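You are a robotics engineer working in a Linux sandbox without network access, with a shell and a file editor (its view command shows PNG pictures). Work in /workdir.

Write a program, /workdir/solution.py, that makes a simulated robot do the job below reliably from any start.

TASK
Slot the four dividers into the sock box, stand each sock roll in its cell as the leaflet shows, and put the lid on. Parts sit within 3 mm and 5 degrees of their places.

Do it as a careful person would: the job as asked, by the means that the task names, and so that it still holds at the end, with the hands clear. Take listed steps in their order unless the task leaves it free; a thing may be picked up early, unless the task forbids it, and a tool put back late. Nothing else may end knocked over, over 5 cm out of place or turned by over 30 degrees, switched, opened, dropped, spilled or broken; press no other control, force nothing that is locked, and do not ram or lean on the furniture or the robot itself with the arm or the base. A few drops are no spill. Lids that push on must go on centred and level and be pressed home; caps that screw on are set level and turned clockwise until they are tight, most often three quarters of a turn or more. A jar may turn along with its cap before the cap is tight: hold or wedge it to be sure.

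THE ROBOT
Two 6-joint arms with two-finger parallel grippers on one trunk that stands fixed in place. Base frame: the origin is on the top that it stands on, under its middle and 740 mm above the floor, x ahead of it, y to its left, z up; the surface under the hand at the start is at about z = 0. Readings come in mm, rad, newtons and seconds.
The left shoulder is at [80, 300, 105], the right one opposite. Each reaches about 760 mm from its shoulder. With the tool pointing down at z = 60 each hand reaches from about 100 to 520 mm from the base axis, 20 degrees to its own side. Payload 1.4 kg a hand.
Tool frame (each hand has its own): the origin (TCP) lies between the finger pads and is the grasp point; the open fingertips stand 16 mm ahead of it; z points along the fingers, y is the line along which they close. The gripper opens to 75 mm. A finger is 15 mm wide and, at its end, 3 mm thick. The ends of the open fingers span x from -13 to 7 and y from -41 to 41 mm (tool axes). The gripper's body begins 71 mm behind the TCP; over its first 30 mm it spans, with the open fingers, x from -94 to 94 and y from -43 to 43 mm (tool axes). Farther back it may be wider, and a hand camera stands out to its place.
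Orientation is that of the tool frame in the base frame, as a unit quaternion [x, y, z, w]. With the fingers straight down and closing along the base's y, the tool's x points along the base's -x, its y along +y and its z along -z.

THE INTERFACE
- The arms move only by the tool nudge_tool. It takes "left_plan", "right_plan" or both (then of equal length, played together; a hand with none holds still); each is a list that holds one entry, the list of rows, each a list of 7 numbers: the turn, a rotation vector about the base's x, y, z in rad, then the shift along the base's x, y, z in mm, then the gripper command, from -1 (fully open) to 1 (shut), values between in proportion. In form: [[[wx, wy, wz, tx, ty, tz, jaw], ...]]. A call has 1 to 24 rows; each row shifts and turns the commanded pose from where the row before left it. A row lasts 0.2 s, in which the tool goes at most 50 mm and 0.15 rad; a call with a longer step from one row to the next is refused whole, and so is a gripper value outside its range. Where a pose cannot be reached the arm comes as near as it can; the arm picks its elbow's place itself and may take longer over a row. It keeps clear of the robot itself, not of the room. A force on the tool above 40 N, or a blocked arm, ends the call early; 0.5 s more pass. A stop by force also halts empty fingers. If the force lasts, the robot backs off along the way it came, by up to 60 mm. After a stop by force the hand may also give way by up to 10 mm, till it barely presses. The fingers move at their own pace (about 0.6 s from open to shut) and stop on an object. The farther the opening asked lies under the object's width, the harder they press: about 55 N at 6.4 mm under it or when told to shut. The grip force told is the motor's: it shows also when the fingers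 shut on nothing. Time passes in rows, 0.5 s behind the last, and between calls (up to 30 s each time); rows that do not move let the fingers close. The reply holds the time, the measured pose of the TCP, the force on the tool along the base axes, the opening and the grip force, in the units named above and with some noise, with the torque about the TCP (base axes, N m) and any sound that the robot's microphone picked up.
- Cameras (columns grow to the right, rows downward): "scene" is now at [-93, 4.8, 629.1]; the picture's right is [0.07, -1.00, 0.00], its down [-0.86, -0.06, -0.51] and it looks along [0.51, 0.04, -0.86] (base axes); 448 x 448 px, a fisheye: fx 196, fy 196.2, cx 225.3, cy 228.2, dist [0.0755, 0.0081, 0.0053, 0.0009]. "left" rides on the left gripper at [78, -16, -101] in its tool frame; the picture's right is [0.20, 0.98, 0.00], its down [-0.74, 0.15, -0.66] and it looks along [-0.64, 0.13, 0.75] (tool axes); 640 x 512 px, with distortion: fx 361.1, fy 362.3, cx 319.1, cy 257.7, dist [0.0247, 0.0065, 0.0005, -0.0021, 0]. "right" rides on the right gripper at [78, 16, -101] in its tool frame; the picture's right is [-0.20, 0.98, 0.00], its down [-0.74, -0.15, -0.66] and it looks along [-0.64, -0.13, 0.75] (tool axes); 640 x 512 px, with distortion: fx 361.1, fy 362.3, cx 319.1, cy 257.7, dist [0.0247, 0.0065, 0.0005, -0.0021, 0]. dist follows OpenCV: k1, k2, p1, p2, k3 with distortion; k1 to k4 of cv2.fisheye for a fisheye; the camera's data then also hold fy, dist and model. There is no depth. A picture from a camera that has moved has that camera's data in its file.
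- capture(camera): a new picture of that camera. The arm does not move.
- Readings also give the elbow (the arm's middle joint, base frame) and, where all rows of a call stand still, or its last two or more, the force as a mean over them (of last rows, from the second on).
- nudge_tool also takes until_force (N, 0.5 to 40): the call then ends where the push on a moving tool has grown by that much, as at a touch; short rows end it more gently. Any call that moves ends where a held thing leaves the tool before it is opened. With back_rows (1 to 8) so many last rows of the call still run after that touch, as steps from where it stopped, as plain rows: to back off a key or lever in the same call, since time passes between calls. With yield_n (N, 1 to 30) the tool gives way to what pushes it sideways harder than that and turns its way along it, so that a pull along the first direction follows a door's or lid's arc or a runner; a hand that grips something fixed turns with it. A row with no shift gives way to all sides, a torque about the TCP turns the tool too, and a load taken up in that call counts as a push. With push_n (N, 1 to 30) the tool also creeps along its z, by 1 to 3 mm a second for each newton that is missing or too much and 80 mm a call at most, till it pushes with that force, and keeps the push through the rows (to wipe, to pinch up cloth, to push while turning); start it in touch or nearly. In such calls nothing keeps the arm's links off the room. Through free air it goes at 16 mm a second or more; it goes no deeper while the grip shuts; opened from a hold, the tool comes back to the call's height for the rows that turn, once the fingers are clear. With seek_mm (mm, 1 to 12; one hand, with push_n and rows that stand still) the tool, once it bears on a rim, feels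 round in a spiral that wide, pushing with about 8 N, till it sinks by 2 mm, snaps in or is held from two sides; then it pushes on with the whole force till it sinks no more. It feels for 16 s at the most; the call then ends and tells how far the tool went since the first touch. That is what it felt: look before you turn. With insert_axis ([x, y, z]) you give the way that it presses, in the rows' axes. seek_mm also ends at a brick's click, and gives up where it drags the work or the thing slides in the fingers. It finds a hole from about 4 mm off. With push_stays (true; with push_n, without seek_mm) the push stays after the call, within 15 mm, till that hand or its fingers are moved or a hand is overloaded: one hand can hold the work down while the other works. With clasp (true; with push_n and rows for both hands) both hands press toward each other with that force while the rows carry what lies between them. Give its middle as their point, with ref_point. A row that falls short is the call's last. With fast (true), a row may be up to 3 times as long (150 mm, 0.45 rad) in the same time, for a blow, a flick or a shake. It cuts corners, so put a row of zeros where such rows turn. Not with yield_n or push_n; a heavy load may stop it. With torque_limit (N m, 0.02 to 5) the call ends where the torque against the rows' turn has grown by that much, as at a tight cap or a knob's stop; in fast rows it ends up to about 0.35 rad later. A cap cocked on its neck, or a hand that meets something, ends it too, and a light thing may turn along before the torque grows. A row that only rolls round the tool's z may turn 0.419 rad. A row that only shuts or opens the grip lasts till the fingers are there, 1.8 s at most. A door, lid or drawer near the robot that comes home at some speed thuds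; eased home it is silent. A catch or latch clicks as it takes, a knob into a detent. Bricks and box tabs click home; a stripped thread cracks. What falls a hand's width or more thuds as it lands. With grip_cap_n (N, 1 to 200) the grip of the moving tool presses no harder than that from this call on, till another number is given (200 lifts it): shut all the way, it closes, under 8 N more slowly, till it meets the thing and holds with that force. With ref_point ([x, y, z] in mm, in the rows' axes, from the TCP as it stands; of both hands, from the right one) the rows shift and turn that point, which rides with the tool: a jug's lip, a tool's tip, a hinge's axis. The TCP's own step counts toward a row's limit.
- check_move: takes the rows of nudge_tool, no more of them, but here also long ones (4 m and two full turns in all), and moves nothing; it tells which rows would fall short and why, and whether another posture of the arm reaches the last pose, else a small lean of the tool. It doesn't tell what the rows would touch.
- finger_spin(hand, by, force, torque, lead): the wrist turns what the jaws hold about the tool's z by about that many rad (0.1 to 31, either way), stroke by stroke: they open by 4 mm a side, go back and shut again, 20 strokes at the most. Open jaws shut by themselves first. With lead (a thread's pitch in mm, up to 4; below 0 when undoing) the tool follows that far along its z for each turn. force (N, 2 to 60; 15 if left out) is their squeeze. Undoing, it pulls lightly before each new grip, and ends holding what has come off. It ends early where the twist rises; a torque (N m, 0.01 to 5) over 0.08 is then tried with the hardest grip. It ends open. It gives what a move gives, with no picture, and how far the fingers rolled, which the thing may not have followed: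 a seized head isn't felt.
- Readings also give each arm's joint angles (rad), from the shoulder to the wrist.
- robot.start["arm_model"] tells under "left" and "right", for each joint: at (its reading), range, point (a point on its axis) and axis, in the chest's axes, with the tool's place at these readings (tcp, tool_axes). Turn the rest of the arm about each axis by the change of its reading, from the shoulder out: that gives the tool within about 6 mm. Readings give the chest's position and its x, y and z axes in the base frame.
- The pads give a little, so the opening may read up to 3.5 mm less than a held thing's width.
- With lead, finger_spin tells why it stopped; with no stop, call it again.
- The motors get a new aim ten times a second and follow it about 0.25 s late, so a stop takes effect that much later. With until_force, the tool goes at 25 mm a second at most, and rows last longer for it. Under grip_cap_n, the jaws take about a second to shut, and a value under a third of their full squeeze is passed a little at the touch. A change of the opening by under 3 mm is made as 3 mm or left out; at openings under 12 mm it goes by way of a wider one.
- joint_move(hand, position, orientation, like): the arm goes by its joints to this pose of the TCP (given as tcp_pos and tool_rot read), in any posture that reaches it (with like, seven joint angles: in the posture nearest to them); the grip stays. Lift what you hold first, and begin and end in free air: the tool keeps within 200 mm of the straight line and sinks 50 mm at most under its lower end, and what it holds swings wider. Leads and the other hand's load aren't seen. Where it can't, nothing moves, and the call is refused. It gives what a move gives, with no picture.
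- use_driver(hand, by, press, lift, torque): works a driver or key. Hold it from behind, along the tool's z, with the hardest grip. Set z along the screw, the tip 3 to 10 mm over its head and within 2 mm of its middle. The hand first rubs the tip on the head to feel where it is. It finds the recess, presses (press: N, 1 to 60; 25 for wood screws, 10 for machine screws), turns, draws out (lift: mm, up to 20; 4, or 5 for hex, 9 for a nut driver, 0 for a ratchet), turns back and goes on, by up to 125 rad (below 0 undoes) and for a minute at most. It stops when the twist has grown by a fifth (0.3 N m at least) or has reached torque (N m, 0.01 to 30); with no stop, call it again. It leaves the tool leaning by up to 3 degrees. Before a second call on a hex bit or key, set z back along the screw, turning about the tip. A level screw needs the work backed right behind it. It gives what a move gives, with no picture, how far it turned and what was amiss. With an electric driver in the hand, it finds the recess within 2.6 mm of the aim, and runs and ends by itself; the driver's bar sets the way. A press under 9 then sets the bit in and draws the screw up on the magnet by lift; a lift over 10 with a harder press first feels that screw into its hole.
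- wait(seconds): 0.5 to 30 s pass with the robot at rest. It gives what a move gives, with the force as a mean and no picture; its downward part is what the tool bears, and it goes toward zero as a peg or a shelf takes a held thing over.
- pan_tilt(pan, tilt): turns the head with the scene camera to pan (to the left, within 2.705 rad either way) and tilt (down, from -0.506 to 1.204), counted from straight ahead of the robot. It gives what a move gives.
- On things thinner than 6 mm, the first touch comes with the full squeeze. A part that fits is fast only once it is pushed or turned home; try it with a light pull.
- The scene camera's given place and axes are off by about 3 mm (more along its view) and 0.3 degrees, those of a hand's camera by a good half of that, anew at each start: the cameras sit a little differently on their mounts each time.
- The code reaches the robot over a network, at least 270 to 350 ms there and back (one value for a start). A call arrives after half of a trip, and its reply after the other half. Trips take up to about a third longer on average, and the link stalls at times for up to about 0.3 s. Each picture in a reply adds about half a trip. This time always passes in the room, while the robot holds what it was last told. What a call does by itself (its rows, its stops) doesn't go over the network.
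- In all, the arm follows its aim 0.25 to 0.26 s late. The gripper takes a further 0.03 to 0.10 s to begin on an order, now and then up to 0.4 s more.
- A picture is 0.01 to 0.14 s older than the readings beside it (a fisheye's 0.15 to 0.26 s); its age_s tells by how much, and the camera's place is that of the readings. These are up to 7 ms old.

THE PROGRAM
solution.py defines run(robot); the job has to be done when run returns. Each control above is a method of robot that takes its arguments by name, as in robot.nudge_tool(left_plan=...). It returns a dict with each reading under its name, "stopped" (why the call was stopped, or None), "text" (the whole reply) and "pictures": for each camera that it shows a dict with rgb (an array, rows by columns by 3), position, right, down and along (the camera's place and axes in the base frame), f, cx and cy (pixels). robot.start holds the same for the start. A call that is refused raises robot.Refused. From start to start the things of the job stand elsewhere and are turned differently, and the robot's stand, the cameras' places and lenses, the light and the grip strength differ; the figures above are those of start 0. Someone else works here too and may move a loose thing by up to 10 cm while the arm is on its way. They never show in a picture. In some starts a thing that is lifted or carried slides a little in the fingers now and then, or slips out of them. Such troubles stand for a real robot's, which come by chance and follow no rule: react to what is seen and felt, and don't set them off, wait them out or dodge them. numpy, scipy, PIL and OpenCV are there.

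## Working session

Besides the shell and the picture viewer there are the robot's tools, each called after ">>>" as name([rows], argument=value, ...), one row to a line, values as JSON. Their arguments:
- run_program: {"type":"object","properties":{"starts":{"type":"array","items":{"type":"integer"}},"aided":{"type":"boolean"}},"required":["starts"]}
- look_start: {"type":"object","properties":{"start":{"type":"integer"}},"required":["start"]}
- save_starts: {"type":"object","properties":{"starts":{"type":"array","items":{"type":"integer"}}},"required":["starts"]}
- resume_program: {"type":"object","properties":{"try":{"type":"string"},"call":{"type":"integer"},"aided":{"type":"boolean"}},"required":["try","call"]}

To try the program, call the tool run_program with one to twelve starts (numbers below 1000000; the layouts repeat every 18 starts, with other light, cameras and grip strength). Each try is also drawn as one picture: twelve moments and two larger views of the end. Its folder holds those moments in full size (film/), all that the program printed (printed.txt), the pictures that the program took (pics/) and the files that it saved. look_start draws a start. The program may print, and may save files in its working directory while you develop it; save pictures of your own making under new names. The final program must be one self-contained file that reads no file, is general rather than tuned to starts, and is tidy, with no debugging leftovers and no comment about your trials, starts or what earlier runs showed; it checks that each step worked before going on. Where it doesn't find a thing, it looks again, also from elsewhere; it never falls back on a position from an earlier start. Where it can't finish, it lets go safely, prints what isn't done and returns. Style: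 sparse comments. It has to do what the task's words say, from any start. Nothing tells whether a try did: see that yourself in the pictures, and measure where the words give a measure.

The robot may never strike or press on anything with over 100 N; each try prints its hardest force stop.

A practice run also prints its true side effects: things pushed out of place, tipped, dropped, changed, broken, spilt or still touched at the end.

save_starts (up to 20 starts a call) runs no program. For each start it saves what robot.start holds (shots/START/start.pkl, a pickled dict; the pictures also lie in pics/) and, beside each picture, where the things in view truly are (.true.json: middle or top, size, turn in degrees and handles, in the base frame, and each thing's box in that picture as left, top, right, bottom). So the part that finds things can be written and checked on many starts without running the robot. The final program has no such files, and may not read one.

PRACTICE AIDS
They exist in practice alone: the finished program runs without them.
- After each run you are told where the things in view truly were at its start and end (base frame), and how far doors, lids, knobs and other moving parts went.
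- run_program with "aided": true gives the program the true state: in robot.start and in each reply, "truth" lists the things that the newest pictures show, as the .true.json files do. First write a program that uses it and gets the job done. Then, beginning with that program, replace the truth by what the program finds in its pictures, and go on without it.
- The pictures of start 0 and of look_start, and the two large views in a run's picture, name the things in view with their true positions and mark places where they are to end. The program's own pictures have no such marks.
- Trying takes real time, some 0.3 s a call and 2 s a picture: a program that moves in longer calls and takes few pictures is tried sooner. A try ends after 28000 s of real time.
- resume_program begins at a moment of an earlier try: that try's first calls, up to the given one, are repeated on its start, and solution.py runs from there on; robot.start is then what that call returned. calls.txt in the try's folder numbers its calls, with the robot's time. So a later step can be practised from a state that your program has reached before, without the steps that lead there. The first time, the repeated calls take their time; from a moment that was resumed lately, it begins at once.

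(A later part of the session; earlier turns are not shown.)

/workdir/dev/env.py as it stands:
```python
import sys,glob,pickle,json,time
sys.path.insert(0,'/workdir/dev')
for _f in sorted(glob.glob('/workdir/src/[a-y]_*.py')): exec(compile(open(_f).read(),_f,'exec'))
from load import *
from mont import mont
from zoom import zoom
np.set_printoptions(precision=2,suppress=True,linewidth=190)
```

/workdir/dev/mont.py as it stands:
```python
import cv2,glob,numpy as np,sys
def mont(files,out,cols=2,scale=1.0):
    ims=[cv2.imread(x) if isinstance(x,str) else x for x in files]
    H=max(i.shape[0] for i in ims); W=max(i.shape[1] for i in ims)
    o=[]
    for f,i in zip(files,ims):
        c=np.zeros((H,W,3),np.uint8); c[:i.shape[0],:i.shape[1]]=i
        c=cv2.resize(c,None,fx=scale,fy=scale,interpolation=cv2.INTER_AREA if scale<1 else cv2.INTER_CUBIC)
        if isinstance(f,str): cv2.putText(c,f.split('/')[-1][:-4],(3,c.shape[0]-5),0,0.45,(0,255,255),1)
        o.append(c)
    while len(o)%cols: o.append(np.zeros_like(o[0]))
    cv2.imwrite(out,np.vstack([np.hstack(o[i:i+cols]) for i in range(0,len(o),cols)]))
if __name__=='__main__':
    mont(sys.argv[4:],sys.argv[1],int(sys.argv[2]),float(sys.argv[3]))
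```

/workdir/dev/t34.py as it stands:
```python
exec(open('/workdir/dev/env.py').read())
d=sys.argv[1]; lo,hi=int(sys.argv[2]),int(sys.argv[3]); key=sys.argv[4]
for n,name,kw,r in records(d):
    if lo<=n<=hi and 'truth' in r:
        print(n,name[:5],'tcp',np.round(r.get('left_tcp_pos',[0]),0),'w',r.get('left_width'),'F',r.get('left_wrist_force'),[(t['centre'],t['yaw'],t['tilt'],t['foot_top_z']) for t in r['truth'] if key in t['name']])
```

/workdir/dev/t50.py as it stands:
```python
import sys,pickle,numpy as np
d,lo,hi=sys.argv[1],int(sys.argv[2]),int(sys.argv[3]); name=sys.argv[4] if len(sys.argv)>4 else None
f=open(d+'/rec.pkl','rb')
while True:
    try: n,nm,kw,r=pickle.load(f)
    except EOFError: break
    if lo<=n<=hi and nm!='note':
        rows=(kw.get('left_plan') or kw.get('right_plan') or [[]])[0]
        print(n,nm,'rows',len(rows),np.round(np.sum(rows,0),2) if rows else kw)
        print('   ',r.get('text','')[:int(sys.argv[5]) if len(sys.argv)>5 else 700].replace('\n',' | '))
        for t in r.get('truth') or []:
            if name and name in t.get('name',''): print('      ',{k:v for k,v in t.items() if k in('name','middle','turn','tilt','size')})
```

>>> run_program(starts=[43,45,47,48,49,50,51,52,53,56,57,62], aided=true)

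```text
start 43: the program ran to its end; ended at 1364 s after 750 calls; force stops 0; side effects: none; picture: runs/025_start43/film.png
truly, at the start (base frame, mm): long divider middle [262.0, 590.0, 32.0], turned -90.0 degrees; short divider middle [194.0, 590.0, 32.0], turned -90.0 degrees; long divider middle [309.0, 568.0, 32.0], turned -90.0 degrees; short divider middle [228.0, 590.0, 32.0], turned -90.0 degrees; black sock roll middle [413.0, 71.0, 32.0], turned 122.0 degrees; grey sock roll middle [378.0, -121.0, 32.0], turned -1.0 degrees; white sock roll middle [265.0, 67.0, 32.0], turned 8.0 degrees; blue sock roll middle [106.0, -84.0, 32.0], turned -15.0 degrees; green sock roll middle [272.0, -56.0, 32.0], turned 121.0 degrees; teal sock roll middle [119.0, 194.0, 32.0], turned -18.0 degrees; red sock roll middle [479.0, -24.0, 32.0], turned -8.0 degrees; yellow sock roll middle [86.0, 106.0, 32.0], turned 29.0 degrees; pink sock roll middle [491.0, 173.0, 32.0], turned 84.0 degrees; sock box lid middle [522.0, 713.0, 18.0], turned 158.0 degrees; sock box middle [325.0, 280.0, 40.0], turned -90.0 degrees; leaflet middle [674.0, 220.0, 133.0], turned -90.0 degrees
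truly, at the end (base frame, mm): long divider middle [363.0, 281.0, 30.0], turned 90.0 degrees; short divider middle [326.0, 237.0, 30.0], turned 180.0 degrees; long divider middle [289.0, 281.0, 30.0], turned -90.0 degrees; short divider middle [326.0, 326.0, 30.0], turned 180.0 degrees; black sock roll middle [398.0, 369.0, 38.0], turned -118.0 degrees; grey sock roll middle [400.0, 281.0, 38.0], turned 59.0 degrees; white sock roll middle [401.0, 193.0, 38.0], turned 24.0 degrees; blue sock roll middle [326.0, 369.0, 38.0], turned 102.0 degrees; green sock roll middle [325.0, 281.0, 38.0], turned -180.0 degrees; teal sock roll middle [326.0, 193.0, 38.0], turned 42.0 degrees; red sock roll middle [252.0, 368.0, 38.0], turned 38.0 degrees; yellow sock roll middle [252.0, 281.0, 38.0], turned 104.0 degrees; pink sock roll middle [252.0, 192.0, 38.0], turned 69.0 degrees; sock box lid middle [326.0, 280.0, 92.0], turned 90.0 degrees
checked 14 calls 750

start 45: the program ran to its end; ended at 1532 s after 785 calls; force stops 0; side effects: none; picture: runs/025_start45/film.png
truly, at the start (base frame, mm): long divider middle [157.0, 593.0, 24.0], turned -84.0 degrees; short divider middle [194.0, 590.0, 32.0], turned -90.0 degrees; long divider middle [296.0, 589.0, 32.0], turned -90.0 degrees; short divider middle [228.0, 590.0, 32.0], turned -90.0 degrees; black sock roll middle [338.0, -117.0, 32.0], turned 106.0 degrees; grey sock roll middle [256.0, -130.0, 32.0], turned -34.0 degrees; white sock roll middle [483.0, -50.0, 32.0], turned -110.0 degrees; blue sock roll middle [191.0, -43.0, 32.0], turned 16.0 degrees; green sock roll middle [391.0, -8.0, 32.0], turned -48.0 degrees; teal sock roll middle [347.0, 85.0, 32.0], turned 108.0 degrees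; red sock roll middle [167.0, 89.0, 32.0], turned -54.0 degrees; yellow sock roll middle [370.0, -226.0, 32.0], turned 24.0 degrees; pink sock roll middle [504.0, 179.0, 32.0], turned -148.0 degrees; sock box lid middle [459.0, 595.0, 18.0], turned -83.0 degrees; sock box middle [325.0, 280.0, 40.0], turned -90.0 degrees; leaflet middle [675.0, 159.0, 133.0], turned -88.0 degrees
truly, at the end (base frame, mm): long divider middle [289.0, 280.0, 30.0], turned -90.0 degrees; short divider middle [326.0, 236.0, 30.0], turned -180.0 degrees; long divider middle [363.0, 280.0, 30.0], turned 90.0 degrees; short divider middle [326.0, 325.0, 30.0], turned -180.0 degrees; black sock roll middle [399.0, 367.0, 38.0], turned -136.0 degrees; grey sock roll middle [400.0, 279.0, 38.0], turned 26.0 degrees; white sock roll middle [400.0, 192.0, 38.0], turned -81.0 degrees; blue sock roll middle [326.0, 367.0, 38.0], turned 45.0 degrees; green sock roll middle [325.0, 280.0, 38.0], turned -3.0 degrees; teal sock roll middle [325.0, 192.0, 38.0], turned -163.0 degrees; red sock roll middle [252.0, 368.0, 38.0], turned -24.0 degrees; yellow sock roll middle [253.0, 281.0, 38.0], turned 145.0 degrees; pink sock roll middle [252.0, 191.0, 38.0], turned -148.0 degrees; sock box lid middle [325.0, 280.0, 92.0], turned -90.0 degrees
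checked 14 calls 785

start 47: the program ran to its end; ended at 1187 s after 618 calls; force stops 0; side effects: none; picture: runs/025_start47/film.png
truly, at the start (base frame, mm): long divider middle [346.0, 539.0, 24.0], turned -84.0 degrees; short divider middle [194.0, 540.0, 32.0], turned -90.0 degrees; long divider middle [296.0, 540.0, 32.0], turned -90.0 degrees; short divider middle [228.0, 540.0, 32.0], turned -90.0 degrees; black sock roll middle [185.0, 2.0, 32.0], turned 30.0 degrees; grey sock roll middle [143.0, 143.0, 32.0], turned 52.0 degrees; white sock roll middle [492.0, 205.0, 32.0], turned 101.0 degrees; blue sock roll middle [276.0, 24.0, 32.0], turned -54.0 degrees; green sock roll middle [426.0, -205.0, 32.0], turned 54.0 degrees; teal sock roll middle [264.0, -136.0, 32.0], turned 127.0 degrees; red sock roll middle [127.0, -218.0, 32.0], turned -57.0 degrees; yellow sock roll middle [86.0, -90.0, 32.0], turned -78.0 degrees; pink sock roll middle [425.0, -120.0, 32.0], turned 94.0 degrees; sock box lid middle [524.0, 545.0, 18.0], turned 85.0 degrees; sock box middle [325.0, 230.0, 40.0], turned -90.0 degrees; leaflet middle [659.0, 146.0, 133.0], turned -90.0 degrees
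truly, at the end (base frame, mm): long divider middle [289.0, 230.0, 30.0], turned 90.0 degrees; short divider middle [325.0, 186.0, 30.0], turned 180.0 degrees; long divider middle [363.0, 230.0, 30.0], turned 90.0 degrees; short divider middle [326.0, 275.0, 30.0], turned 180.0 degrees; black sock roll middle [399.0, 318.0, 38.0], turned 121.0 degrees; grey sock roll middle [400.0, 230.0, 38.0], turned 82.0 degrees; white sock roll middle [401.0, 140.0, 38.0], turned 72.0 degrees; blue sock roll middle [325.0, 318.0, 38.0], turned -38.0 degrees; green sock roll middle [325.0, 230.0, 38.0], turned 159.0 degrees; teal sock roll middle [326.0, 143.0, 38.0], turned 143.0 degrees; red sock roll middle [250.0, 318.0, 38.0], turned 78.0 degrees; yellow sock roll middle [251.0, 230.0, 38.0], turned 13.0 degrees; pink sock roll middle [253.0, 143.0, 38.0], turned 125.0 degrees; sock box lid middle [326.0, 229.0, 92.0], turned 90.0 degrees
checked 14 calls 618

start 48: the program ran to its end; ended at 1545 s after 790 calls; force stops 0; side effects: none; picture: runs/025_start48/film.png
truly, at the start (base frame, mm): long divider middle [262.0, 490.0, 32.0], turned -90.0 degrees; short divider middle [194.0, 490.0, 32.0], turned -90.0 degrees; long divider middle [157.0, 491.0, 24.0], turned -92.0 degrees; short divider middle [228.0, 490.0, 32.0], turned -90.0 degrees; black sock roll middle [293.0, -5.0, 32.0], turned 154.0 degrees; grey sock roll middle [362.0, -195.0, 32.0], turned -162.0 degrees; white sock roll middle [464.0, 2.0, 32.0], turned 94.0 degrees; blue sock roll middle [386.0, -300.0, 32.0], turned -34.0 degrees; green sock roll middle [521.0, -259.0, 32.0], turned -139.0 degrees; teal sock roll middle [246.0, -116.0, 32.0], turned 81.0 degrees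; red sock roll middle [498.0, 267.0, 32.0], turned 111.0 degrees; yellow sock roll middle [329.0, -96.0, 32.0], turned -103.0 degrees; pink sock roll middle [494.0, -117.0, 32.0], turned -122.0 degrees; sock box lid middle [590.0, 507.0, 18.0], turned 84.0 degrees; sock box middle [325.0, 180.0, 40.0], turned -90.0 degrees; leaflet middle [674.0, 120.0, 133.0], turned -90.0 degrees
truly, at the end (base frame, mm): long divider middle [288.0, 180.0, 30.0], turned 90.0 degrees; short divider middle [326.0, 137.0, 30.0], turned 180.0 degrees; long divider middle [362.0, 181.0, 30.0], turned 90.0 degrees; short divider middle [325.0, 225.0, 30.0], turned -180.0 degrees; black sock roll middle [399.0, 269.0, 38.0], turned -86.0 degrees; grey sock roll middle [398.0, 179.0, 38.0], turned -116.0 degrees; white sock roll middle [401.0, 91.0, 38.0], turned 123.0 degrees; blue sock roll middle [325.0, 268.0, 38.0], turned 75.0 degrees; green sock roll middle [325.0, 179.0, 38.0], turned -33.0 degrees; teal sock roll middle [326.0, 91.0, 38.0], turned 97.0 degrees; red sock roll middle [252.0, 269.0, 38.0], turned 125.0 degrees; yellow sock roll middle [251.0, 180.0, 38.0], turned -42.0 degrees; pink sock roll middle [252.0, 92.0, 38.0], turned -61.0 degrees; sock box lid middle [325.0, 180.0, 92.0], turned 90.0 degrees
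Setback: the blue roll is not where it was
checked 14 calls 790

start 49: the program ran to its end; ended at 1248 s after 656 calls; force stops 0; side effects: none; picture: runs/025_start49/film.png
truly, at the start (base frame, mm): long divider middle [138.0, 542.0, 24.0], turned -95.0 degrees; short divider middle [194.0, 590.0, 32.0], turned -90.0 degrees; long divider middle [334.0, 623.0, 24.0], turned -84.0 degrees; short divider middle [228.0, 590.0, 32.0], turned -90.0 degrees; black sock roll middle [237.0, -58.0, 32.0], turned -150.0 degrees; grey sock roll middle [111.0, -71.0, 32.0], turned 86.0 degrees; white sock roll middle [446.0, 74.0, 32.0], turned -89.0 degrees; blue sock roll middle [360.0, -131.0, 32.0], turned 72.0 degrees; green sock roll middle [581.0, -108.0, 32.0], turned -8.0 degrees; teal sock roll middle [212.0, 85.0, 32.0], turned 91.0 degrees; red sock roll middle [492.0, 152.0, 32.0], turned 2.0 degrees; yellow sock roll middle [328.0, 50.0, 32.0], turned 86.0 degrees; pink sock roll middle [490.0, -241.0, 32.0], turned 104.0 degrees; sock box lid middle [578.0, 638.0, 18.0], turned -139.0 degrees; sock box middle [325.0, 280.0, 40.0], turned -90.0 degrees; leaflet middle [648.0, 196.0, 133.0], turned -91.0 degrees
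truly, at the end (base frame, mm): long divider middle [363.0, 280.0, 30.0], turned -90.0 degrees; short divider middle [326.0, 237.0, 30.0], turned 180.0 degrees; long divider middle [289.0, 281.0, 30.0], turned -90.0 degrees; short divider middle [326.0, 325.0, 30.0], turned 180.0 degrees; black sock roll middle [399.0, 368.0, 38.0], turned -60.0 degrees; grey sock roll middle [400.0, 281.0, 38.0], turned 161.0 degrees; white sock roll middle [400.0, 193.0, 38.0], turned -44.0 degrees; blue sock roll middle [325.0, 368.0, 38.0], turned 161.0 degrees; green sock roll middle [325.0, 280.0, 38.0], turned 53.0 degrees; teal sock roll middle [325.0, 193.0, 38.0], turned 122.0 degrees; red sock roll middle [250.0, 368.0, 38.0], turned 31.0 degrees; yellow sock roll middle [251.0, 281.0, 38.0], turned 131.0 degrees; pink sock roll middle [252.0, 193.0, 38.0], turned -151.0 degrees; sock box lid middle [325.0, 280.0, 92.0], turned -90.0 degrees
checked 14 calls 656

start 50: the program ran to its end; ended at 419 s after 209 calls; force stops 9, the hardest at 58 N; side effects: none; picture: runs/025_start50/film.png
truly, at the start (base frame, mm): long divider middle [262.0, 540.0, 32.0], turned -90.0 degrees; short divider middle [194.0, 540.0, 32.0], turned -90.0 degrees; long divider middle [304.0, 535.0, 32.0], turned -85.0 degrees; short divider middle [228.0, 540.0, 32.0], turned -90.0 degrees; black sock roll middle [76.0, -110.0, 32.0], turned -137.0 degrees; grey sock roll middle [108.0, 81.0, 32.0], turned 9.0 degrees; white sock roll middle [369.0, -121.0, 32.0], turned 33.0 degrees; blue sock roll middle [201.0, 4.0, 32.0], turned -144.0 degrees; green sock roll middle [487.0, -216.0, 32.0], turned -130.0 degrees; teal sock roll middle [387.0, -12.0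, 32.0], turned -133.0 degrees; red sock roll middle [503.0, 192.0, 32.0], turned -5.0 degrees; yellow sock roll middle [204.0, -86.0, 32.0], turned -48.0 degrees; pink sock roll middle [482.0, 115.0, 32.0], turned 87.0 degrees; sock box lid middle [517.0, 628.0, 18.0], turned 34.0 degrees; sock box middle [325.0, 230.0, 40.0], turned -90.0 degrees; leaflet middle [660.0, 157.0, 133.0], turned -87.0 degrees
truly, at the end (base frame, mm): long divider middle [352.0, 192.0, 30.0], turned 85.0 degrees; short divider middle [314.0, 188.0, 54.0], turned 180.0 degrees; long divider middle [278.0, 199.0, 30.0], turned 85.0 degrees; short divider middle [228.0, 540.0, 32.0], turned -90.0 degrees; black sock roll middle [76.0, -110.0, 32.0], turned -137.0 degrees; grey sock roll middle [107.0, 79.0, 32.0], turned 8.0 degrees; white sock roll middle [369.0, -121.0, 32.0], turned 33.0 degrees; blue sock roll middle [227.0, -5.0, 24.0], turned -63.0 degrees; green sock roll middle [487.0, -216.0, 32.0], turned -130.0 degrees; teal sock roll middle [387.0, -12.0, 32.0], turned -133.0 degrees; red sock roll middle [516.0, 222.0, 32.0], turned -53.0 degrees; yellow sock roll middle [204.0, -86.0, 32.0], turned -48.0 degrees; pink sock roll middle [482.0, 115.0, 32.0], turned 85.0 degrees; sock box lid middle [517.0, 628.0, 18.0], turned 34.0 degrees
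Setback: the box is not where it was
Setback: the box is not where it was
Setback: left arm stopped: stopped in row 8 (left hand): the force on the tool passed its limit at 58 N (the readings are from after the stop); the commanded pose is now the measured one
Setback: the box is not where it was
Setback: left arm stopped: stopped in row 6 (left hand): the force on the tool passed its limit at 45 N (the readings are from after the stop); the commanded pose is now the measured one
Setback: left arm stopped: stopped in row 5 (left hand): the force on the tool passed its limit at 53 N (the readings are from after the stop); the commanded pose is now the measured one
Setback: no grasp on the short divider
Setback: left arm stopped: stopped in row 6 (left hand): the force on the tool passed its limit at 58 N (the readings are from after the stop); the commanded pose is now the measured one
Setback: left arm stopped: stopped in row 6 (left hand): the force on the tool passed its limit at 53 N (the readings are from after the stop); the commanded pose is now the measured one
Setback: left arm stopped: stopped in row 7 (left hand): the force on the tool passed its limit at 55 N (the readings are from after the stop); the commanded pose is now the measured one
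Setback: left arm stopped: stopped in row 7 (left hand): the force on the tool passed its limit at 55 N (the readings are from after the stop); the commanded pose is now the measured one
Setback: left arm stopped: stopped in row 7 (left hand): the force on the tool passed its limit at 46 N (the readings are from after the stop); the commanded pose is now the measured one
GIVEN UP 3
checked 2 calls 209

start 51: the program ran to its end; ended at 202 s after 95 calls; force stops 0; side effects: none; picture: runs/025_start51/film.png
truly, at the start (base frame, mm): long divider middle [157.0, 405.0, 24.0], turned -86.0 degrees; short divider middle [194.0, 390.0, 32.0], turned -90.0 degrees; long divider middle [336.0, 369.0, 24.0], turned -91.0 degrees; short divider middle [228.0, 390.0, 32.0], turned -90.0 degrees; black sock roll middle [296.0, -205.0, 32.0], turned -151.0 degrees; grey sock roll middle [606.0, -298.0, 32.0], turned 142.0 degrees; white sock roll middle [316.0, -321.0, 32.0], turned 142.0 degrees; blue sock roll middle [460.0, -338.0, 32.0], turned 119.0 degrees; green sock roll middle [460.0, -131.0, 32.0], turned 101.0 degrees; teal sock roll middle [243.0, -108.0, 32.0], turned 99.0 degrees; red sock roll middle [503.0, 113.0, 32.0], turned 26.0 degrees; yellow sock roll middle [26.0, -136.0, 32.0], turned 26.0 degrees; pink sock roll middle [159.0, 70.0, 32.0], turned 161.0 degrees; sock box lid middle [527.0, 430.0, 18.0], turned 100.0 degrees; sock box middle [325.0, 80.0, 40.0], turned -90.0 degrees; leaflet middle [674.0, 20.0, 133.0], turned -90.0 degrees
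truly, at the end (base frame, mm): long divider middle [157.0, 405.0, 24.0], turned -86.0 degrees; short divider middle [194.0, 390.0, 32.0], turned -90.0 degrees; long divider middle [362.0, 79.0, 30.0], turned 90.0 degrees; short divider middle [228.0, 390.0, 32.0], turned -90.0 degrees; black sock roll middle [296.0, -205.0, 32.0], turned -151.0 degrees; grey sock roll middle [606.0, -298.0, 32.0], turned 142.0 degrees; white sock roll middle [316.0, -321.0, 32.0], turned 142.0 degrees; blue sock roll middle [460.0, -338.0, 32.0], turned 119.0 degrees; green sock roll middle [460.0, -131.0, 32.0], turned 101.0 degrees; teal sock roll middle [243.0, -108.0, 32.0], turned 99.0 degrees; red sock roll middle [503.0, 113.0, 32.0], turned 26.0 degrees; yellow sock roll middle [26.0, -136.0, 32.0], turned 26.0 degrees; pink sock roll middle [159.0, 70.0, 32.0], turned 161.0 degrees; sock box lid middle [527.0, 430.0, 18.0], turned 100.0 degrees
Setback: left arm stopped: out of reach
Setback: no view for the left arm
Setback: no view for the left arm
Setback: no view for the left arm
Setback: no view for the left arm
Setback: no view for the left arm
GIVEN UP 1
checked 1 calls 95

start 52: the program ran to its end; ended at 697 s after 343 calls; force stops 0; side effects: none; picture: runs/025_start52/film.png
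truly, at the start (base frame, mm): long divider middle [532.0, 444.0, 32.0], turned -135.0 degrees; short divider middle [484.0, 492.0, 32.0], turned -135.0 degrees; long divider middle [613.0, 428.0, 24.0], turned -119.0 degrees; short divider middle [508.0, 468.0, 32.0], turned -135.0 degrees; black sock roll middle [108.0, 87.0, 32.0], turned -92.0 degrees; grey sock roll middle [-61.0, -71.0, 32.0], turned -18.0 degrees; white sock roll middle [288.0, -30.0, 32.0], turned 155.0 degrees; blue sock roll middle [364.0, -90.0, 32.0], turned -143.0 degrees; green sock roll middle [221.0, -79.0, 32.0], turned 65.0 degrees; teal sock roll middle [201.0, -198.0, 32.0], turned 18.0 degrees; red sock roll middle [565.0, 136.0, 32.0], turned -159.0 degrees; yellow sock roll middle [20.0, 169.0, 32.0], turned 74.0 degrees; pink sock roll middle [123.0, -160.0, 32.0], turned 179.0 degrees; sock box lid middle [783.0, 250.0, 18.0], turned -20.0 degrees; leaflet middle [498.0, -181.0, 133.0], turned -134.0 degrees; sock box middle [357.0, 180.0, 40.0], turned -135.0 degrees
truly, at the end (base frame, mm): long divider middle [384.0, 154.0, 30.0], turned -135.0 degrees; short divider middle [327.0, 149.0, 30.0], turned 135.0 degrees; long divider middle [331.0, 206.0, 30.0], turned -135.0 degrees; short divider middle [389.0, 211.0, 30.0], turned 135.0 degrees; black sock roll middle [472.0, 190.0, 38.0], turned -2.0 degrees; grey sock roll middle [-102.0, -7.0, 32.0], turned -12.0 degrees; white sock roll middle [288.0, -30.0, 32.0], turned 155.0 degrees; blue sock roll middle [364.0, -90.0, 32.0], turned -143.0 degrees; green sock roll middle [221.0, -79.0, 32.0], turned 65.0 degrees; teal sock roll middle [201.0, -198.0, 32.0], turned 18.0 degrees; red sock roll middle [565.0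, 136.0, 32.0], turned -159.0 degrees; yellow sock roll middle [20.0, 169.0, 32.0], turned 74.0 degrees; pink sock roll middle [123.0, -160.0, 32.0], turned 179.0 degrees; sock box lid middle [783.0, 250.0, 18.0], turned -20.0 degrees
Setback: the grey roll is not where it was
Setback: no grasp on the grey roll
Setback: no grasp on the grey roll
Setback: no grasp on the grey roll
Setback: no grasp on the grey roll
Setback: no grasp on the grey roll
GIVEN UP 5
checked 5 calls 343

start 53: the program ran to its end; ended at 781 s after 387 calls; force stops 0; side effects: none; picture: runs/025_start53/film.png
truly, at the start (base frame, mm): long divider middle [262.0, 580.0, 32.0], turned -90.0 degrees; short divider middle [194.0, 590.0, 32.0], turned -90.0 degrees; long divider middle [327.0, 594.0, 24.0], turned -91.0 degrees; short divider middle [228.0, 590.0, 32.0], turned -90.0 degrees; black sock roll middle [296.0, -39.0, 32.0], turned -79.0 degrees; grey sock roll middle [218.0, -90.0, 32.0], turned 119.0 degrees; white sock roll middle [502.0, 199.0, 32.0], turned -99.0 degrees; blue sock roll middle [370.0, -199.0, 32.0], turned -148.0 degrees; green sock roll middle [493.0, -82.0, 32.0], turned -79.0 degrees; teal sock roll middle [267.0, 93.0, 32.0], turned 153.0 degrees; red sock roll middle [385.0, 24.0, 32.0], turned -103.0 degrees; yellow sock roll middle [145.0, 239.0, 32.0], turned 23.0 degrees; pink sock roll middle [80.0, 97.0, 32.0], turned -115.0 degrees; sock box lid middle [490.0, 688.0, 18.0], turned -83.0 degrees; sock box middle [325.0, 280.0, 40.0], turned -90.0 degrees; leaflet middle [667.0, 194.0, 133.0], turned -92.0 degrees
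truly, at the end (base frame, mm): long divider middle [362.0, 281.0, 30.0], turned -90.0 degrees; short divider middle [325.0, 237.0, 30.0], turned -180.0 degrees; long divider middle [288.0, 281.0, 30.0], turned -90.0 degrees; short divider middle [325.0, 325.0, 30.0], turned -180.0 degrees; black sock roll middle [399.0, 368.0, 38.0], turned 12.0 degrees; grey sock roll middle [399.0, 281.0, 38.0], turned 180.0 degrees; white sock roll middle [400.0, 191.0, 38.0], turned -128.0 degrees; blue sock roll middle [357.0, -272.0, 32.0], turned -148.0 degrees; green sock roll middle [493.0, -82.0, 32.0], turned -79.0 degrees; teal sock roll middle [267.0, 93.0, 32.0], turned 153.0 degrees; red sock roll middle [385.0, 24.0, 32.0], turned -103.0 degrees; yellow sock roll middle [145.0, 239.0, 32.0], turned 23.0 degrees; pink sock roll middle [80.0, 97.0, 32.0], turned -115.0 degrees; sock box lid middle [490.0, 688.0, 18.0], turned -83.0 degrees
Setback: the blue roll is not where it was
Setback: no grasp on the blue roll
Setback: no grasp on the blue roll
Setback: no grasp on the blue roll
Setback: no grasp on the blue roll
Setback: no grasp on the blue roll
GIVEN UP 7
checked 7 calls 387

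start 56: the program ran to its end; ended at 1568 s after 849 calls; force stops 1, the hardest at 42 N; side effects: none; picture: runs/025_start56/film.png
truly, at the start (base frame, mm): long divider middle [329.0, 642.0, 24.0], turned -87.0 degrees; short divider middle [194.0, 590.0, 32.0], turned -90.0 degrees; long divider middle [296.0, 590.0, 32.0], turned -90.0 degrees; short divider middle [228.0, 590.0, 32.0], turned -90.0 degrees; black sock roll middle [126.0, 54.0, 32.0], turned 146.0 degrees; grey sock roll middle [48.0, -146.0, 32.0], turned 95.0 degrees; white sock roll middle [360.0, 61.0, 32.0], turned 29.0 degrees; blue sock roll middle [440.0, -52.0, 32.0], turned -151.0 degrees; green sock roll middle [454.0, 94.0, 32.0], turned 84.0 degrees; teal sock roll middle [488.0, 24.0, 32.0], turned -102.0 degrees; red sock roll middle [283.0, -167.0, 32.0], turned 86.0 degrees; yellow sock roll middle [114.0, 172.0, 32.0], turned -163.0 degrees; pink sock roll middle [452.0, -188.0, 32.0], turned 161.0 degrees; sock box lid middle [498.0, 611.0, 18.0], turned 85.0 degrees; sock box middle [325.0, 280.0, 40.0], turned -90.0 degrees; leaflet middle [665.0, 238.0, 133.0], turned -90.0 degrees
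truly, at the end (base frame, mm): long divider middle [289.0, 281.0, 30.0], turned -90.0 degrees; short divider middle [326.0, 237.0, 30.0], turned 180.0 degrees; long divider middle [363.0, 281.0, 30.0], turned 90.0 degrees; short divider middle [325.0, 325.0, 30.0], turned 180.0 degrees; black sock roll middle [399.0, 369.0, 38.0], turned -124.0 degrees; grey sock roll middle [400.0, 281.0, 38.0], turned -161.0 degrees; white sock roll middle [399.0, 192.0, 38.0], turned 13.0 degrees; blue sock roll middle [324.0, 368.0, 38.0], turned -75.0 degrees; green sock roll middle [325.0, 281.0, 38.0], turned 114.0 degrees; teal sock roll middle [326.0, 193.0, 38.0], turned -118.0 degrees; red sock roll middle [252.0, 369.0, 38.0], turned 162.0 degrees; yellow sock roll middle [252.0, 281.0, 38.0], turned -134.0 degrees; pink sock roll middle [252.0, 193.0, 38.0], turned -94.0 degrees; sock box lid middle [326.0, 281.0, 92.0], turned 90.0 degrees
Setback: left arm stopped: stopped in row 6 (left hand): the force on the tool passed its limit at 42 N (the readings are from after the stop); the commanded pose is now the measured one
checked 14 calls 849

start 57: the program ran to its end; ended at 1456 s after 711 calls; force stops 0; side effects: none; picture: runs/025_start57/film.png
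truly, at the start (base frame, mm): long divider middle [169.0, 473.0, 24.0], turned -90.0 degrees; short divider middle [194.0, 490.0, 32.0], turned -90.0 degrees; long divider middle [347.0, 468.0, 24.0], turned -99.0 degrees; short divider middle [228.0, 490.0, 32.0], turned -90.0 degrees; black sock roll middle [142.0, -233.0, 32.0], turned 60.0 degrees; grey sock roll middle [340.0, -40.0, 32.0], turned -101.0 degrees; white sock roll middle [313.0, -194.0, 32.0], turned 42.0 degrees; blue sock roll middle [100.0, -55.0, 32.0], turned 4.0 degrees; green sock roll middle [467.0, -193.0, 32.0], turned 29.0 degrees; teal sock roll middle [432.0, -93.0, 32.0], turned 108.0 degrees; red sock roll middle [275.0, -359.0, 32.0], turned -62.0 degrees; yellow sock roll middle [143.0, 26.0, 32.0], turned -142.0 degrees; pink sock roll middle [249.0, -66.0, 32.0], turned 58.0 degrees; sock box lid middle [568.0, 528.0, 18.0], turned -112.0 degrees; sock box middle [325.0, 180.0, 40.0], turned -90.0 degrees; leaflet middle [659.0, 101.0, 133.0], turned -89.0 degrees
truly, at the end (base frame, mm): long divider middle [288.0, 180.0, 30.0], turned 90.0 degrees; short divider middle [326.0, 137.0, 30.0], turned 180.0 degrees; long divider middle [362.0, 180.0, 30.0], turned 90.0 degrees; short divider middle [326.0, 224.0, 30.0], turned 180.0 degrees; black sock roll middle [398.0, 268.0, 38.0], turned -135.0 degrees; grey sock roll middle [400.0, 181.0, 38.0], turned -56.0 degrees; white sock roll middle [401.0, 93.0, 38.0], turned 117.0 degrees; blue sock roll middle [324.0, 268.0, 38.0], turned 33.0 degrees; green sock roll middle [326.0, 180.0, 38.0], turned 118.0 degrees; teal sock roll middle [326.0, 93.0, 38.0], turned 107.0 degrees; red sock roll middle [251.0, 267.0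, 38.0], turned 102.0 degrees; yellow sock roll middle [250.0, 181.0, 38.0], turned -67.0 degrees; pink sock roll middle [252.0, 92.0, 38.0], turned 103.0 degrees; sock box lid middle [325.0, 180.0, 92.0], turned -90.0 degrees
checked 14 calls 711

start 62: the program ran to its end; ended at 1282 s after 665 calls; force stops 0; side effects: none; picture: runs/025_start62/film.png
truly, at the start (base frame, mm): long divider middle [338.0, 477.0, 24.0], turned -84.0 degrees; short divider middle [194.0, 490.0, 32.0], turned -90.0 degrees; long divider middle [296.0, 490.0, 32.0], turned -90.0 degrees; short divider middle [228.0, 490.0, 32.0], turned -90.0 degrees; black sock roll middle [336.0, -89.0, 32.0], turned 112.0 degrees; grey sock roll middle [95.0, -78.0, 32.0], turned 36.0 degrees; white sock roll middle [442.0, -179.0, 32.0], turned -41.0 degrees; blue sock roll middle [357.0, -320.0, 32.0], turned -75.0 degrees; green sock roll middle [345.0, -240.0, 32.0], turned 34.0 degrees; teal sock roll middle [515.0, 141.0, 32.0], turned 160.0 degrees; red sock roll middle [515.0, -17.0, 32.0], turned -106.0 degrees; yellow sock roll middle [306.0, -9.0, 32.0], turned -104.0 degrees; pink sock roll middle [143.0, 84.0, 32.0], turned 154.0 degrees; sock box lid middle [550.0, 552.0, 18.0], turned 140.0 degrees; sock box middle [325.0, 180.0, 40.0], turned -90.0 degrees; leaflet middle [675.0, 129.0, 133.0], turned -91.0 degrees
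truly, at the end (base frame, mm): long divider middle [289.0, 180.0, 30.0], turned 90.0 degrees; short divider middle [325.0, 136.0, 30.0], turned -180.0 degrees; long divider middle [363.0, 181.0, 30.0], turned 90.0 degrees; short divider middle [326.0, 225.0, 30.0], turned -180.0 degrees; black sock roll middle [400.0, 268.0, 38.0], turned -174.0 degrees; grey sock roll middle [400.0, 180.0, 38.0], turned 125.0 degrees; white sock roll middle [401.0, 91.0, 38.0], turned -12.0 degrees; blue sock roll middle [326.0, 268.0, 38.0], turned 14.0 degrees; green sock roll middle [325.0, 180.0, 38.0], turned 153.0 degrees; teal sock roll middle [326.0, 93.0, 38.0], turned 145.0 degrees; red sock roll middle [251.0, 268.0, 38.0], turned -77.0 degrees; yellow sock roll middle [251.0, 181.0, 38.0], turned -59.0 degrees; pink sock roll middle [253.0, 91.0, 38.0], turned -87.0 degrees; sock box lid middle [325.0, 180.0, 92.0], turned 90.0 degrees
checked 14 calls 665
```

```bash
cd /workdir/runs; n=$(grep -n TROUBLE 025_start50/log.txt | head -1 | cut -d: -f1); sed -n "$((n-16)),$((n+42))p" 025_start50/log.txt | cut -c1-210
```

```text
     sink slot:1302 left -15.9 F [-0.7 -0.1  4.1]
     glide 154 slot:1302 z 48.7 left [-0.  -0.   0.1 -0.2 -0.5  0.4] F [-1.5 -0.7  5.6]
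     glide 155 slot:1302 z 43.7 left [ 0.  -0.2  0.1 -0.1 -0.4  3.5] F [-3.2  2.  17.2]
     glide 156 slot:1302 z 39.7 left [ 0.  -0.  -0.  -0.8 -1.   5.6] F [ 1.   0.1 24.5]
     glide 157 slot:1302 z 37.5 left [ 0.1 -0.2 -0.1 -1.8 -1.2  6.7] F [ 0.1  0.5 26.4]
     sink slot:1302 left -0.9 F [ 0.1  0.5 26.4]
162 left  slotted:1308                   box ok hits 159 share 0.99 strain  1.0 moved [ 0.2 -0.4  0.4] tcp [316.5 215.3 160.1] w 74.5 rolls 4
     fit slotted:1309: hits 97 share 0.56 strain 0.3 d [-0.   0.   0.   0.1  0.1 -0.8] sd [0.1 0.2 0.1 0.2 0.2 0.4]
CHECK 162 short divider False [0. 0. 0.] [0. 0. 0.]
     glide 166 grasp:1209 z 74.6 left [-0.1  0.3 -0.   0.6  0.3  0.2] F [-1.5 -0.6  1.9]
     settle grasp:1210 calls 0 from [-0.1  0.3 -0.   0.6  0.3  0.2] to [-0.1  0.3 -0.   0.6  0.3  0.2] F [-1.5 -0.6  1.9]
     settle grasp:1212 calls 0 from [-0.2  0.4 -0.   0.2 -0.3 -0.1] to [-0.2  0.4 -0.   0.2 -0.3 -0.1] F [-1.2 -1.3  2.3]
     glide 170 slot:1287 z 59.7 left [-0.  -0.  -0.1 -1.1 -0.1 -0.1] F [ 0.7 -0.6 -3.9]
173 left  slot:1291                      box -- hits  15 share 0.09 strain  2.9 moved [ 0.1  0.2 -0.3] tcp [161.4 105.8 136. ] w 3.1 rolls 4
     fit slot:1291: hits 10 share 0.27 strain 4.0 d [-0.  -1.  -0.  -3.8 -1.1 -1.2] sd [0.3 1.8 0.2 2.  0.4 3.5]
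175 left  slot:1294                      box -- hits   8 share 0.03 strain  1.4 moved [ 0.  0. -0.] tcp [248.3 206.2 132.5] w 3.1 rolls 4
TROUBLE 175 Trouble('the box is not where it was') attempt:1483/assemble:1452/slot:1294/look:1081
178 left  empty:1471/carry:1245          box -- hits  10 share 0.04 strain  2.1 moved [ 0.  0. -0.] tcp [240.8 186.9 135. ] w 3.1 rolls 4
TROUBLE 178 Trouble('the box is not where it was') attempt:1481/empty:1471/carry:1245/look:1081
TROUBLE 180 Trouble('left arm stopped: stopped in row 8 (left hand): the force on the tool passed its limit at 58 N (the readings are from after the stop); the commanded pose is now the measured one') attempt:1
185 left  empty:1471/carry:1245          box -- hits   0 share 0.00 strain  0.0 moved [ 0.  0. -0.] tcp [234.8 191.7 132.5] w 3.1 rolls 4
TROUBLE 185 Trouble('the box is not where it was') attempt:1481/empty:1471/carry:1245/look:1081
TROUBLE 187 Trouble('left arm stopped: stopped in row 6 (left hand): the force on the tool passed its limit at 45 N (the readings are from after the stop); the commanded pose is now the measured one') attempt:1
TROUBLE 189 Trouble('left arm stopped: stopped in row 5 (left hand): the force on the tool passed its limit at 53 N (the readings are from after the stop); the commanded pose is now the measured one') attempt:1
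CHECKPOINT call 189 step 3 cpu 11
     choose left short divider [224.  539.3   8. ] none
     choose left short divider [224.  539.3   8. ] none
TROUBLE 189 Trouble('no grasp on the short divider') attempt:1483/assemble:1449/take:1204
TROUBLE 191 Trouble('left arm stopped: stopped in row 6 (left hand): the force on the tool passed its limit at 58 N (the readings are from after the stop); the commanded pose is now the measured one') attempt:1
TROUBLE 193 Trouble('left arm stopped: stopped in row 6 (left hand): the force on the tool passed its limit at 53 N (the readings are from after the stop); the commanded pose is now the measured one') attempt:1
TROUBLE 195 Trouble('left arm stopped: stopped in row 7 (left hand): the force on the tool passed its limit at 55 N (the readings are from after the stop); the commanded pose is now the measured one') attempt:1
TROUBLE 197 Trouble('left arm stopped: stopped in row 7 (left hand): the force on the tool passed its limit at 55 N (the readings are from after the stop); the commanded pose is now the measured one') attempt:1
TROUBLE 199 Trouble('left arm stopped: stopped in row 7 (left hand): the force on the tool passed its limit at 46 N (the readings are from after the stop); the commanded pose is now the measured one') attempt:1
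GIVEN UP
CHECKPOINT call 199 step 99 cpu 11
     glide 202 withdraw:1497 z 69.1 left [ 0.   0.   0.   0.7 -0.2  3.8] F [ 1.1 -0.8 10.9]
     sink withdraw:1497 left -0.1 F [ 1.1 -0.8 10.9]
```

```bash
cd /workdir/runs && for s in 51 56; do echo == $s; grep -B7 -A3 TROUBLE 025_start$s/log.txt | cut -c1-230 | head -16; done; echo == 53; grep -A14 "TROUBLE.*where" 025_start53/log.txt | cut -c1-200
```

```text
== 51
     sink slot:1302 left -0.3 F [ 1.  -1.1 18.2]
 69 left  slotted:1308                   box ok hits 162 share 0.93 strain  0.7 moved [0.8 0.3 0.5] tcp [320.5  69.8 177.6] w 75.0 rolls 5
     fit slotted:1309: hits 141 share 0.70 strain 0.0 d [ 0.  -0.1 -0.   0.   0.   0.2] sd [0.1 0.1 0.1 0.3 0.3 0.4]
CHECK 69 long divider True [ 0.  -0.   0.2] [ 0.  -0.1 -0. ]
CHECKPOINT call 69 step 1 cpu 8
     choose left long divider [163.7 404.    0. ] cost 55 [-71.   0.  39.] (yaw 94 lean 0) (yaw -90 lean 0) t 0.1
     choose left long divider [163.7 404.    0. ] cost 55 [-71.   0.  39.] (yaw 94 lean 0) (yaw -90 lean 0) t 0.1
TROUBLE 70 Trouble('left arm stopped: out of reach') attempt:1483/assemble:1449/take:1199/hover:1190/travel:1010/travel:441/follow:362/send:339
TROUBLE 77 NoView('no view for the left arm') attempt:1483/assemble:1447/pick_divider:1266/find_dividers:1257/view:1126
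TROUBLE 81 NoView('no view for the left arm') attempt:1483/assemble:1447/pick_divider:1266/find_dividers:1257/view:1126
TROUBLE 85 NoView('no view for the left arm') attempt:1483/assemble:1447/pick_divider:1266/find_dividers:1257/view:1126
TROUBLE 89 NoView('no view for the left arm') attempt:1483/assemble:1447/pick_divider:1266/find_dividers:1257/view:1126
TROUBLE 93 NoView('no view for the left arm') attempt:1483/assemble:1447/pick_divider:1266/find_dividers:1257/view:1126
GIVEN UP
CHECKPOINT call 93 step 99 cpu 14
== 56
     glide 734 cover:1427 z 110.1 left [-0.3  0.5  0.  -1.  -0.6  1.5] F [-6.9  0.3 14.9]
     glide 735 cover:1427 z 108.1 left [-0.2  0.3  0.   0.1 -0.3  3.8] F [-7.2  1.2  6.4]
     glide 736 cover:1427 z 106.1 left [-0.1  0.6  0.  -0.9 -0.8  2.8] F [-3.4 -1.  22.2]
     glide 737 cover:1427 z 104.1 left [-0.3  0.5 -0.  -1.2 -1.   3.4] F [-7.9 -2.6 26. ]
     glide 738 cover:1427 z 102.1 left [-0.3  0.3  0.1 -1.5 -1.4  4.6] F [-7.6 -2.1 26.6]
     glide 739 cover:1427 z 100.1 left [-0.2  0.5  0.  -1.2 -1.6  6.2] F [-5.5  0.3 32.8]
     glide 740 cover:1427 z 98.1 left [-0.4  0.7  0.2 -0.9 -1.7  7.7] F [-7.7 -3.6 38.6]
TROUBLE 741 Trouble('left arm stopped: stopped in row 6 (left hand): the force on the tool passed its limit at 42 N (the readings are from after the stop); the commanded pose is now the measured one') attempt:1483/assemble:1452/co
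746 left  empty:1471/carry:1245          box -- hits   0 share 0.00 strain  0.0 moved [-0.1  0.2  0.2] tcp [484.2 601.5 127.2] w 27.1 rolls 0
     glide 748 empty:1471/carry:1248 z 36.6 left [-0.5  0.2 -0.  -0.8  3.  -1.4] F [9.2 7.2 5.4]
     glide 749 empty:1471/carry:1248 z 34.1 left [ 0.6  0.2 -0.1  2.  -1.3  3. ] F [-11.1  -8.2  -4.6]
== 53
TROUBLE 351 Trouble('the blue roll is not where it was') attempt:1483/assemble:1449/take:1200/locate:1184
361 right find_rolls:1339/calibrate:1134 box ok hits 286 share 0.98 strain  1.5 moved [ -1.2 -11.2  -1.1] tcp [212.   83.2 187.9] w 75.1 rolls 5
363 right find_rolls:1339/calibrate:1134 box ok hits 305 share 0.90 strain  3.4 moved [ 1.5 -0.6  2.4] tcp [315.9  93.3 166.4] w 75.1 rolls 5
365 right find_rolls:1339/calibrate:1134 box ok hits 281 share 0.83 strain  2.4 moved [ 0.3  1.6 -3.3] tcp [150.7 161.1 161.8] w 75.1 rolls 5
367 right find_rolls:1341                box -- hits   0 share 0.00 strain  0.0 moved [-0.2 -0.   0.4] tcp [ 280.3 -271.6  186. ] w 75.1 rolls 6
     choose left blue roll [ 354.4 -276.     0. ] none
     choose left blue roll [ 354.4 -276.     0. ] none
TROUBLE 369 Trouble('no grasp on the blue roll') attempt:1483/assemble:1449/take:1204
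     choose left blue roll [ 354.4 -276.     0. ] none
     choose left blue roll [ 354.4 -276.     0. ] none
TROUBLE 373 Trouble('no grasp on the blue roll') attempt:1483/assemble:1449/take:1204
     choose left blue roll [ 354.4 -276.     0. ] none
     choose left blue roll [ 354.4 -276.     0. ] none
TROUBLE 377 Trouble('no grasp on the blue roll') attempt:1483/assemble:1449/take:1204
     choose left blue roll [ 354.4 -276.     0. ] none
```

```bash
cd /workdir && python3 dev/mont.py /tmp/m1.png 3 0.8 runs/025_start50/dbg/{162,173,175}.jpg runs/025_start51/dbg/069.jpg $(ls runs/025_start50/dbg/*.jpg | sed -n '/1[23][0-9].jpg/p' | tail -2); python3 dev/t50.py runs/025_start51 70 70 xx 1600 | tr '|' '\n' | grep -E "rows|left_tcp|left_joint|reach|left_tool"; python3 dev/t50.py runs/025_start50 157 173 "box" 10 | grep -v "t: " | cut -c1-150 | head -5;  python3 dev/t34.py runs/025_start50 157 175 short | cut -c1-200 | head -40; grep -h "fit slotted" runs/02[25]_*/log.txt | awk '{print $6}' | sort -n | tr '\n' ' '
```

```text
70 nudge_tool rows 17 [-1.700e-01  1.800e-01  1.650e+00 -1.521e+02  2.528e+02 -7.780e+01
 left_tcp_pos: [168.8, 328.6, 105.3] 
 left_tool_rot: [-0.702, 0.712, 0.011, -0.009] 
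 left_joint angles: [-0.562, -0.539, 0.0, 2.295, 1.407, 1.588, 0.995] 
 left hand out of reach, approached as far as the arm can: row 15 (row 15: the arm would meet the robot's body; short by 5.0 mm and 0.035 rad) 
157 nudge_tool rows 6 [ 0.   0.   0.  -0.  -0.  -2.2  6. ]
       {'name': 'sock box lid', 'size': [274.0, 232.0, 35.0], 'tilt': 0}
       {'name': 'sock box', 'size': [274.0, 232.0, 80.0], 'tilt': 0}
158 nudge_tool rows 2 [-0.    0.01 -0.01 -4.2   1.4   7.6   2.  ]
       {'name': 'sock box lid', 'size': [274.0, 232.0, 35.0], 'tilt': 0}
157 nudge tcp [249. 195.  40.] w 3.1 F [0.1, 0.5, 26.4] [([326.0, 187.0, 30.0], 180.0, 0, [6.0, 54.0]), ([228.0, 540.0, 32.0], -90.0, 0, [8.0, 56.0])]
158 nudge tcp [251. 194.  44.] w 3.1 F [-3.1, 1.6, 11.9] [([326.0, 187.0, 30.0], 180.0, 0, [6.0, 54.0]), ([228.0, 540.0, 32.0], -90.0, 0, [8.0, 56.0])]
159 nudge tcp [249. 194.  42.] w 13.3 F [0.4, 1.2, 3.0] [([326.0, 187.0, 30.0], 180.0, 0, [6.0, 54.0]), ([228.0, 540.0, 32.0], -90.0, 0, [8.0, 56.0])]
160 nudge tcp [250. 194. 108.] w 13.3 F [0.4, 1.0, -3.6] [([326.0, 187.0, 30.0], 180.0, 0, [6.0, 54.0]), ([228.0, 540.0, 32.0], -90.0, 0, [8.0, 56.0])]
161 nudge tcp [321. 216. 155.] w 74.5 F [-2.8, -0.4, -2.2] [([326.0, 187.0, 30.0], 180.0, 0, [6.0, 54.0]), ([228.0, 540.0, 32.0], -90.0, 0, [8.0, 56.0])]
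162 captu tcp [0] w None F None [([326.0, 187.0, 30.0], 180.0, 0, [6.0, 54.0]), ([228.0, 540.0, 32.0], -90.0, 0, [8.0, 56.0])]
163 nudge tcp [227. 195.  99.] w 74.5 F [-0.4, 0.4, -0.2] [([326.0, 187.0, 30.0], 180.0, 0, [6.0, 54.0]), ([228.0, 540.0, 32.0], -90.0, 0, [8.0, 56.0])]
164 nudge tcp [227. 195.  99.] w 74.5 F [-3.4, 0.5, -1.0] [([326.0, 187.0, 30.0], 180.0, 0, [6.0, 54.0]), ([228.0, 540.0, 32.0], -90.0, 0, [8.0, 56.0])]
165 nudge tcp [227. 195.  99.] w 14.8 F [-3.0, 0.5, -1.6] [([326.0, 187.0, 30.0], 180.0, 0, [6.0, 54.0]), ([228.0, 540.0, 32.0], -90.0, 0, [8.0, 56.0])]
166 nudge tcp [251. 194.  71.] w 14.8 F [-1.5, -0.6, 1.9] [([326.0, 187.0, 30.0], 180.0, 0, [6.0, 54.0]), ([228.0, 540.0, 32.0], -90.0, 0, [8.0, 56.0])]
167 nudge tcp [251. 194.  41.] w 14.8 F [-1.2, -1.3, 2.3] [([326.0, 187.0, 30.0], 180.0, 0, [6.0, 54.0]), ([228.0, 540.0, 32.0], -90.0, 0, [8.0, 56.0])]
168 nudge tcp [251. 194.  41.] w 14.8 F [0.0, -0.1, 0.3] [([326.0, 187.0, 30.0], 180.0, 0, [6.0, 54.0]), ([228.0, 540.0, 32.0], -90.0, 0, [8.0, 56.0])]
169 nudge tcp [251. 194.  41.] w 3.1 F [-1.1, -0.6, 0.1] [([326.0, 187.0, 30.0], 180.0, 0, [6.0, 54.0]), ([228.0, 540.0, 32.0], -90.0, 0, [8.0, 56.0])]
170 nudge tcp [250. 194.  55.] w 3.1 F [0.7, -0.6, -3.9] [([325.0, 187.0, 44.0], 180.0, 0, [20.0, 68.0]), ([228.0, 540.0, 32.0], -90.0, 0, [8.0, 56.0])]
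171 nudge tcp [244. 193. 119.] w 3.1 F [-1.1, 1.1, -11.0] [([314.0, 186.0, 87.0], 180.0, 6, [52.0, 122.0]), ([228.0, 540.0, 32.0], -90.0, 0, [8.0, 56.0])]
172 nudge tcp [170. 118. 133.] w 3.1 F [2.3, -0.2, 11.4] [([213.0, 50.0, 108.0], 132.0, 2, [81.0, 134.0]), ([228.0, 540.0, 32.0], -90.0, 0, [8.0, 56.0])]
173 captu tcp [0] w None F None [([213.0, 50.0, 108.0], 132.0, 2, [81.0, 134.0]), ([228.0, 540.0, 32.0], -90.0, 0, [8.0, 56.0])]
174 nudge tcp [252. 209. 129.] w 3.1 F [3.3, -2.2, -3.5] [([318.0, 182.0, 97.0], 163.0, 6, [61.0, 133.0]), ([228.0, 540.0, 32.0], -90.0, 0, [8.0, 56.0])]
175 captu tcp [0] w None F None [([318.0, 182.0, 97.0], 163.0, 7, [61.0, 133.0]), ([228.0, 540.0, 32.0], -90.0, 0, [8.0, 56.0])]
0.56 0.64 0.65 0.65 0.66 0.67 0.67 0.67 0.67 0.68 0.69 0.69 0.69 0.69 0.69 0.69 0.70 0.70 0.70 0.70 0.70 0.71 0.71 0.71 0.71 0.72 0.72 0.73 0.73 0.73 0.74 0.74 0.74 0.74 0.74 0.75 0.75 0.75 0.75 0.76 0.76 0.76 0.76 0.76 0.76 0.76 0.77 0.77 0.77 0.77 0.78 0.78 0.78 0.78 0.78 0.78 0.78 0.80 0.80 0.80 0.80 0.80 0.80 0.81 0.81 0.81 0.82 0.82 0.83 0.83 0.83 0.84 0.85 0.85 0.86 0.88 
```

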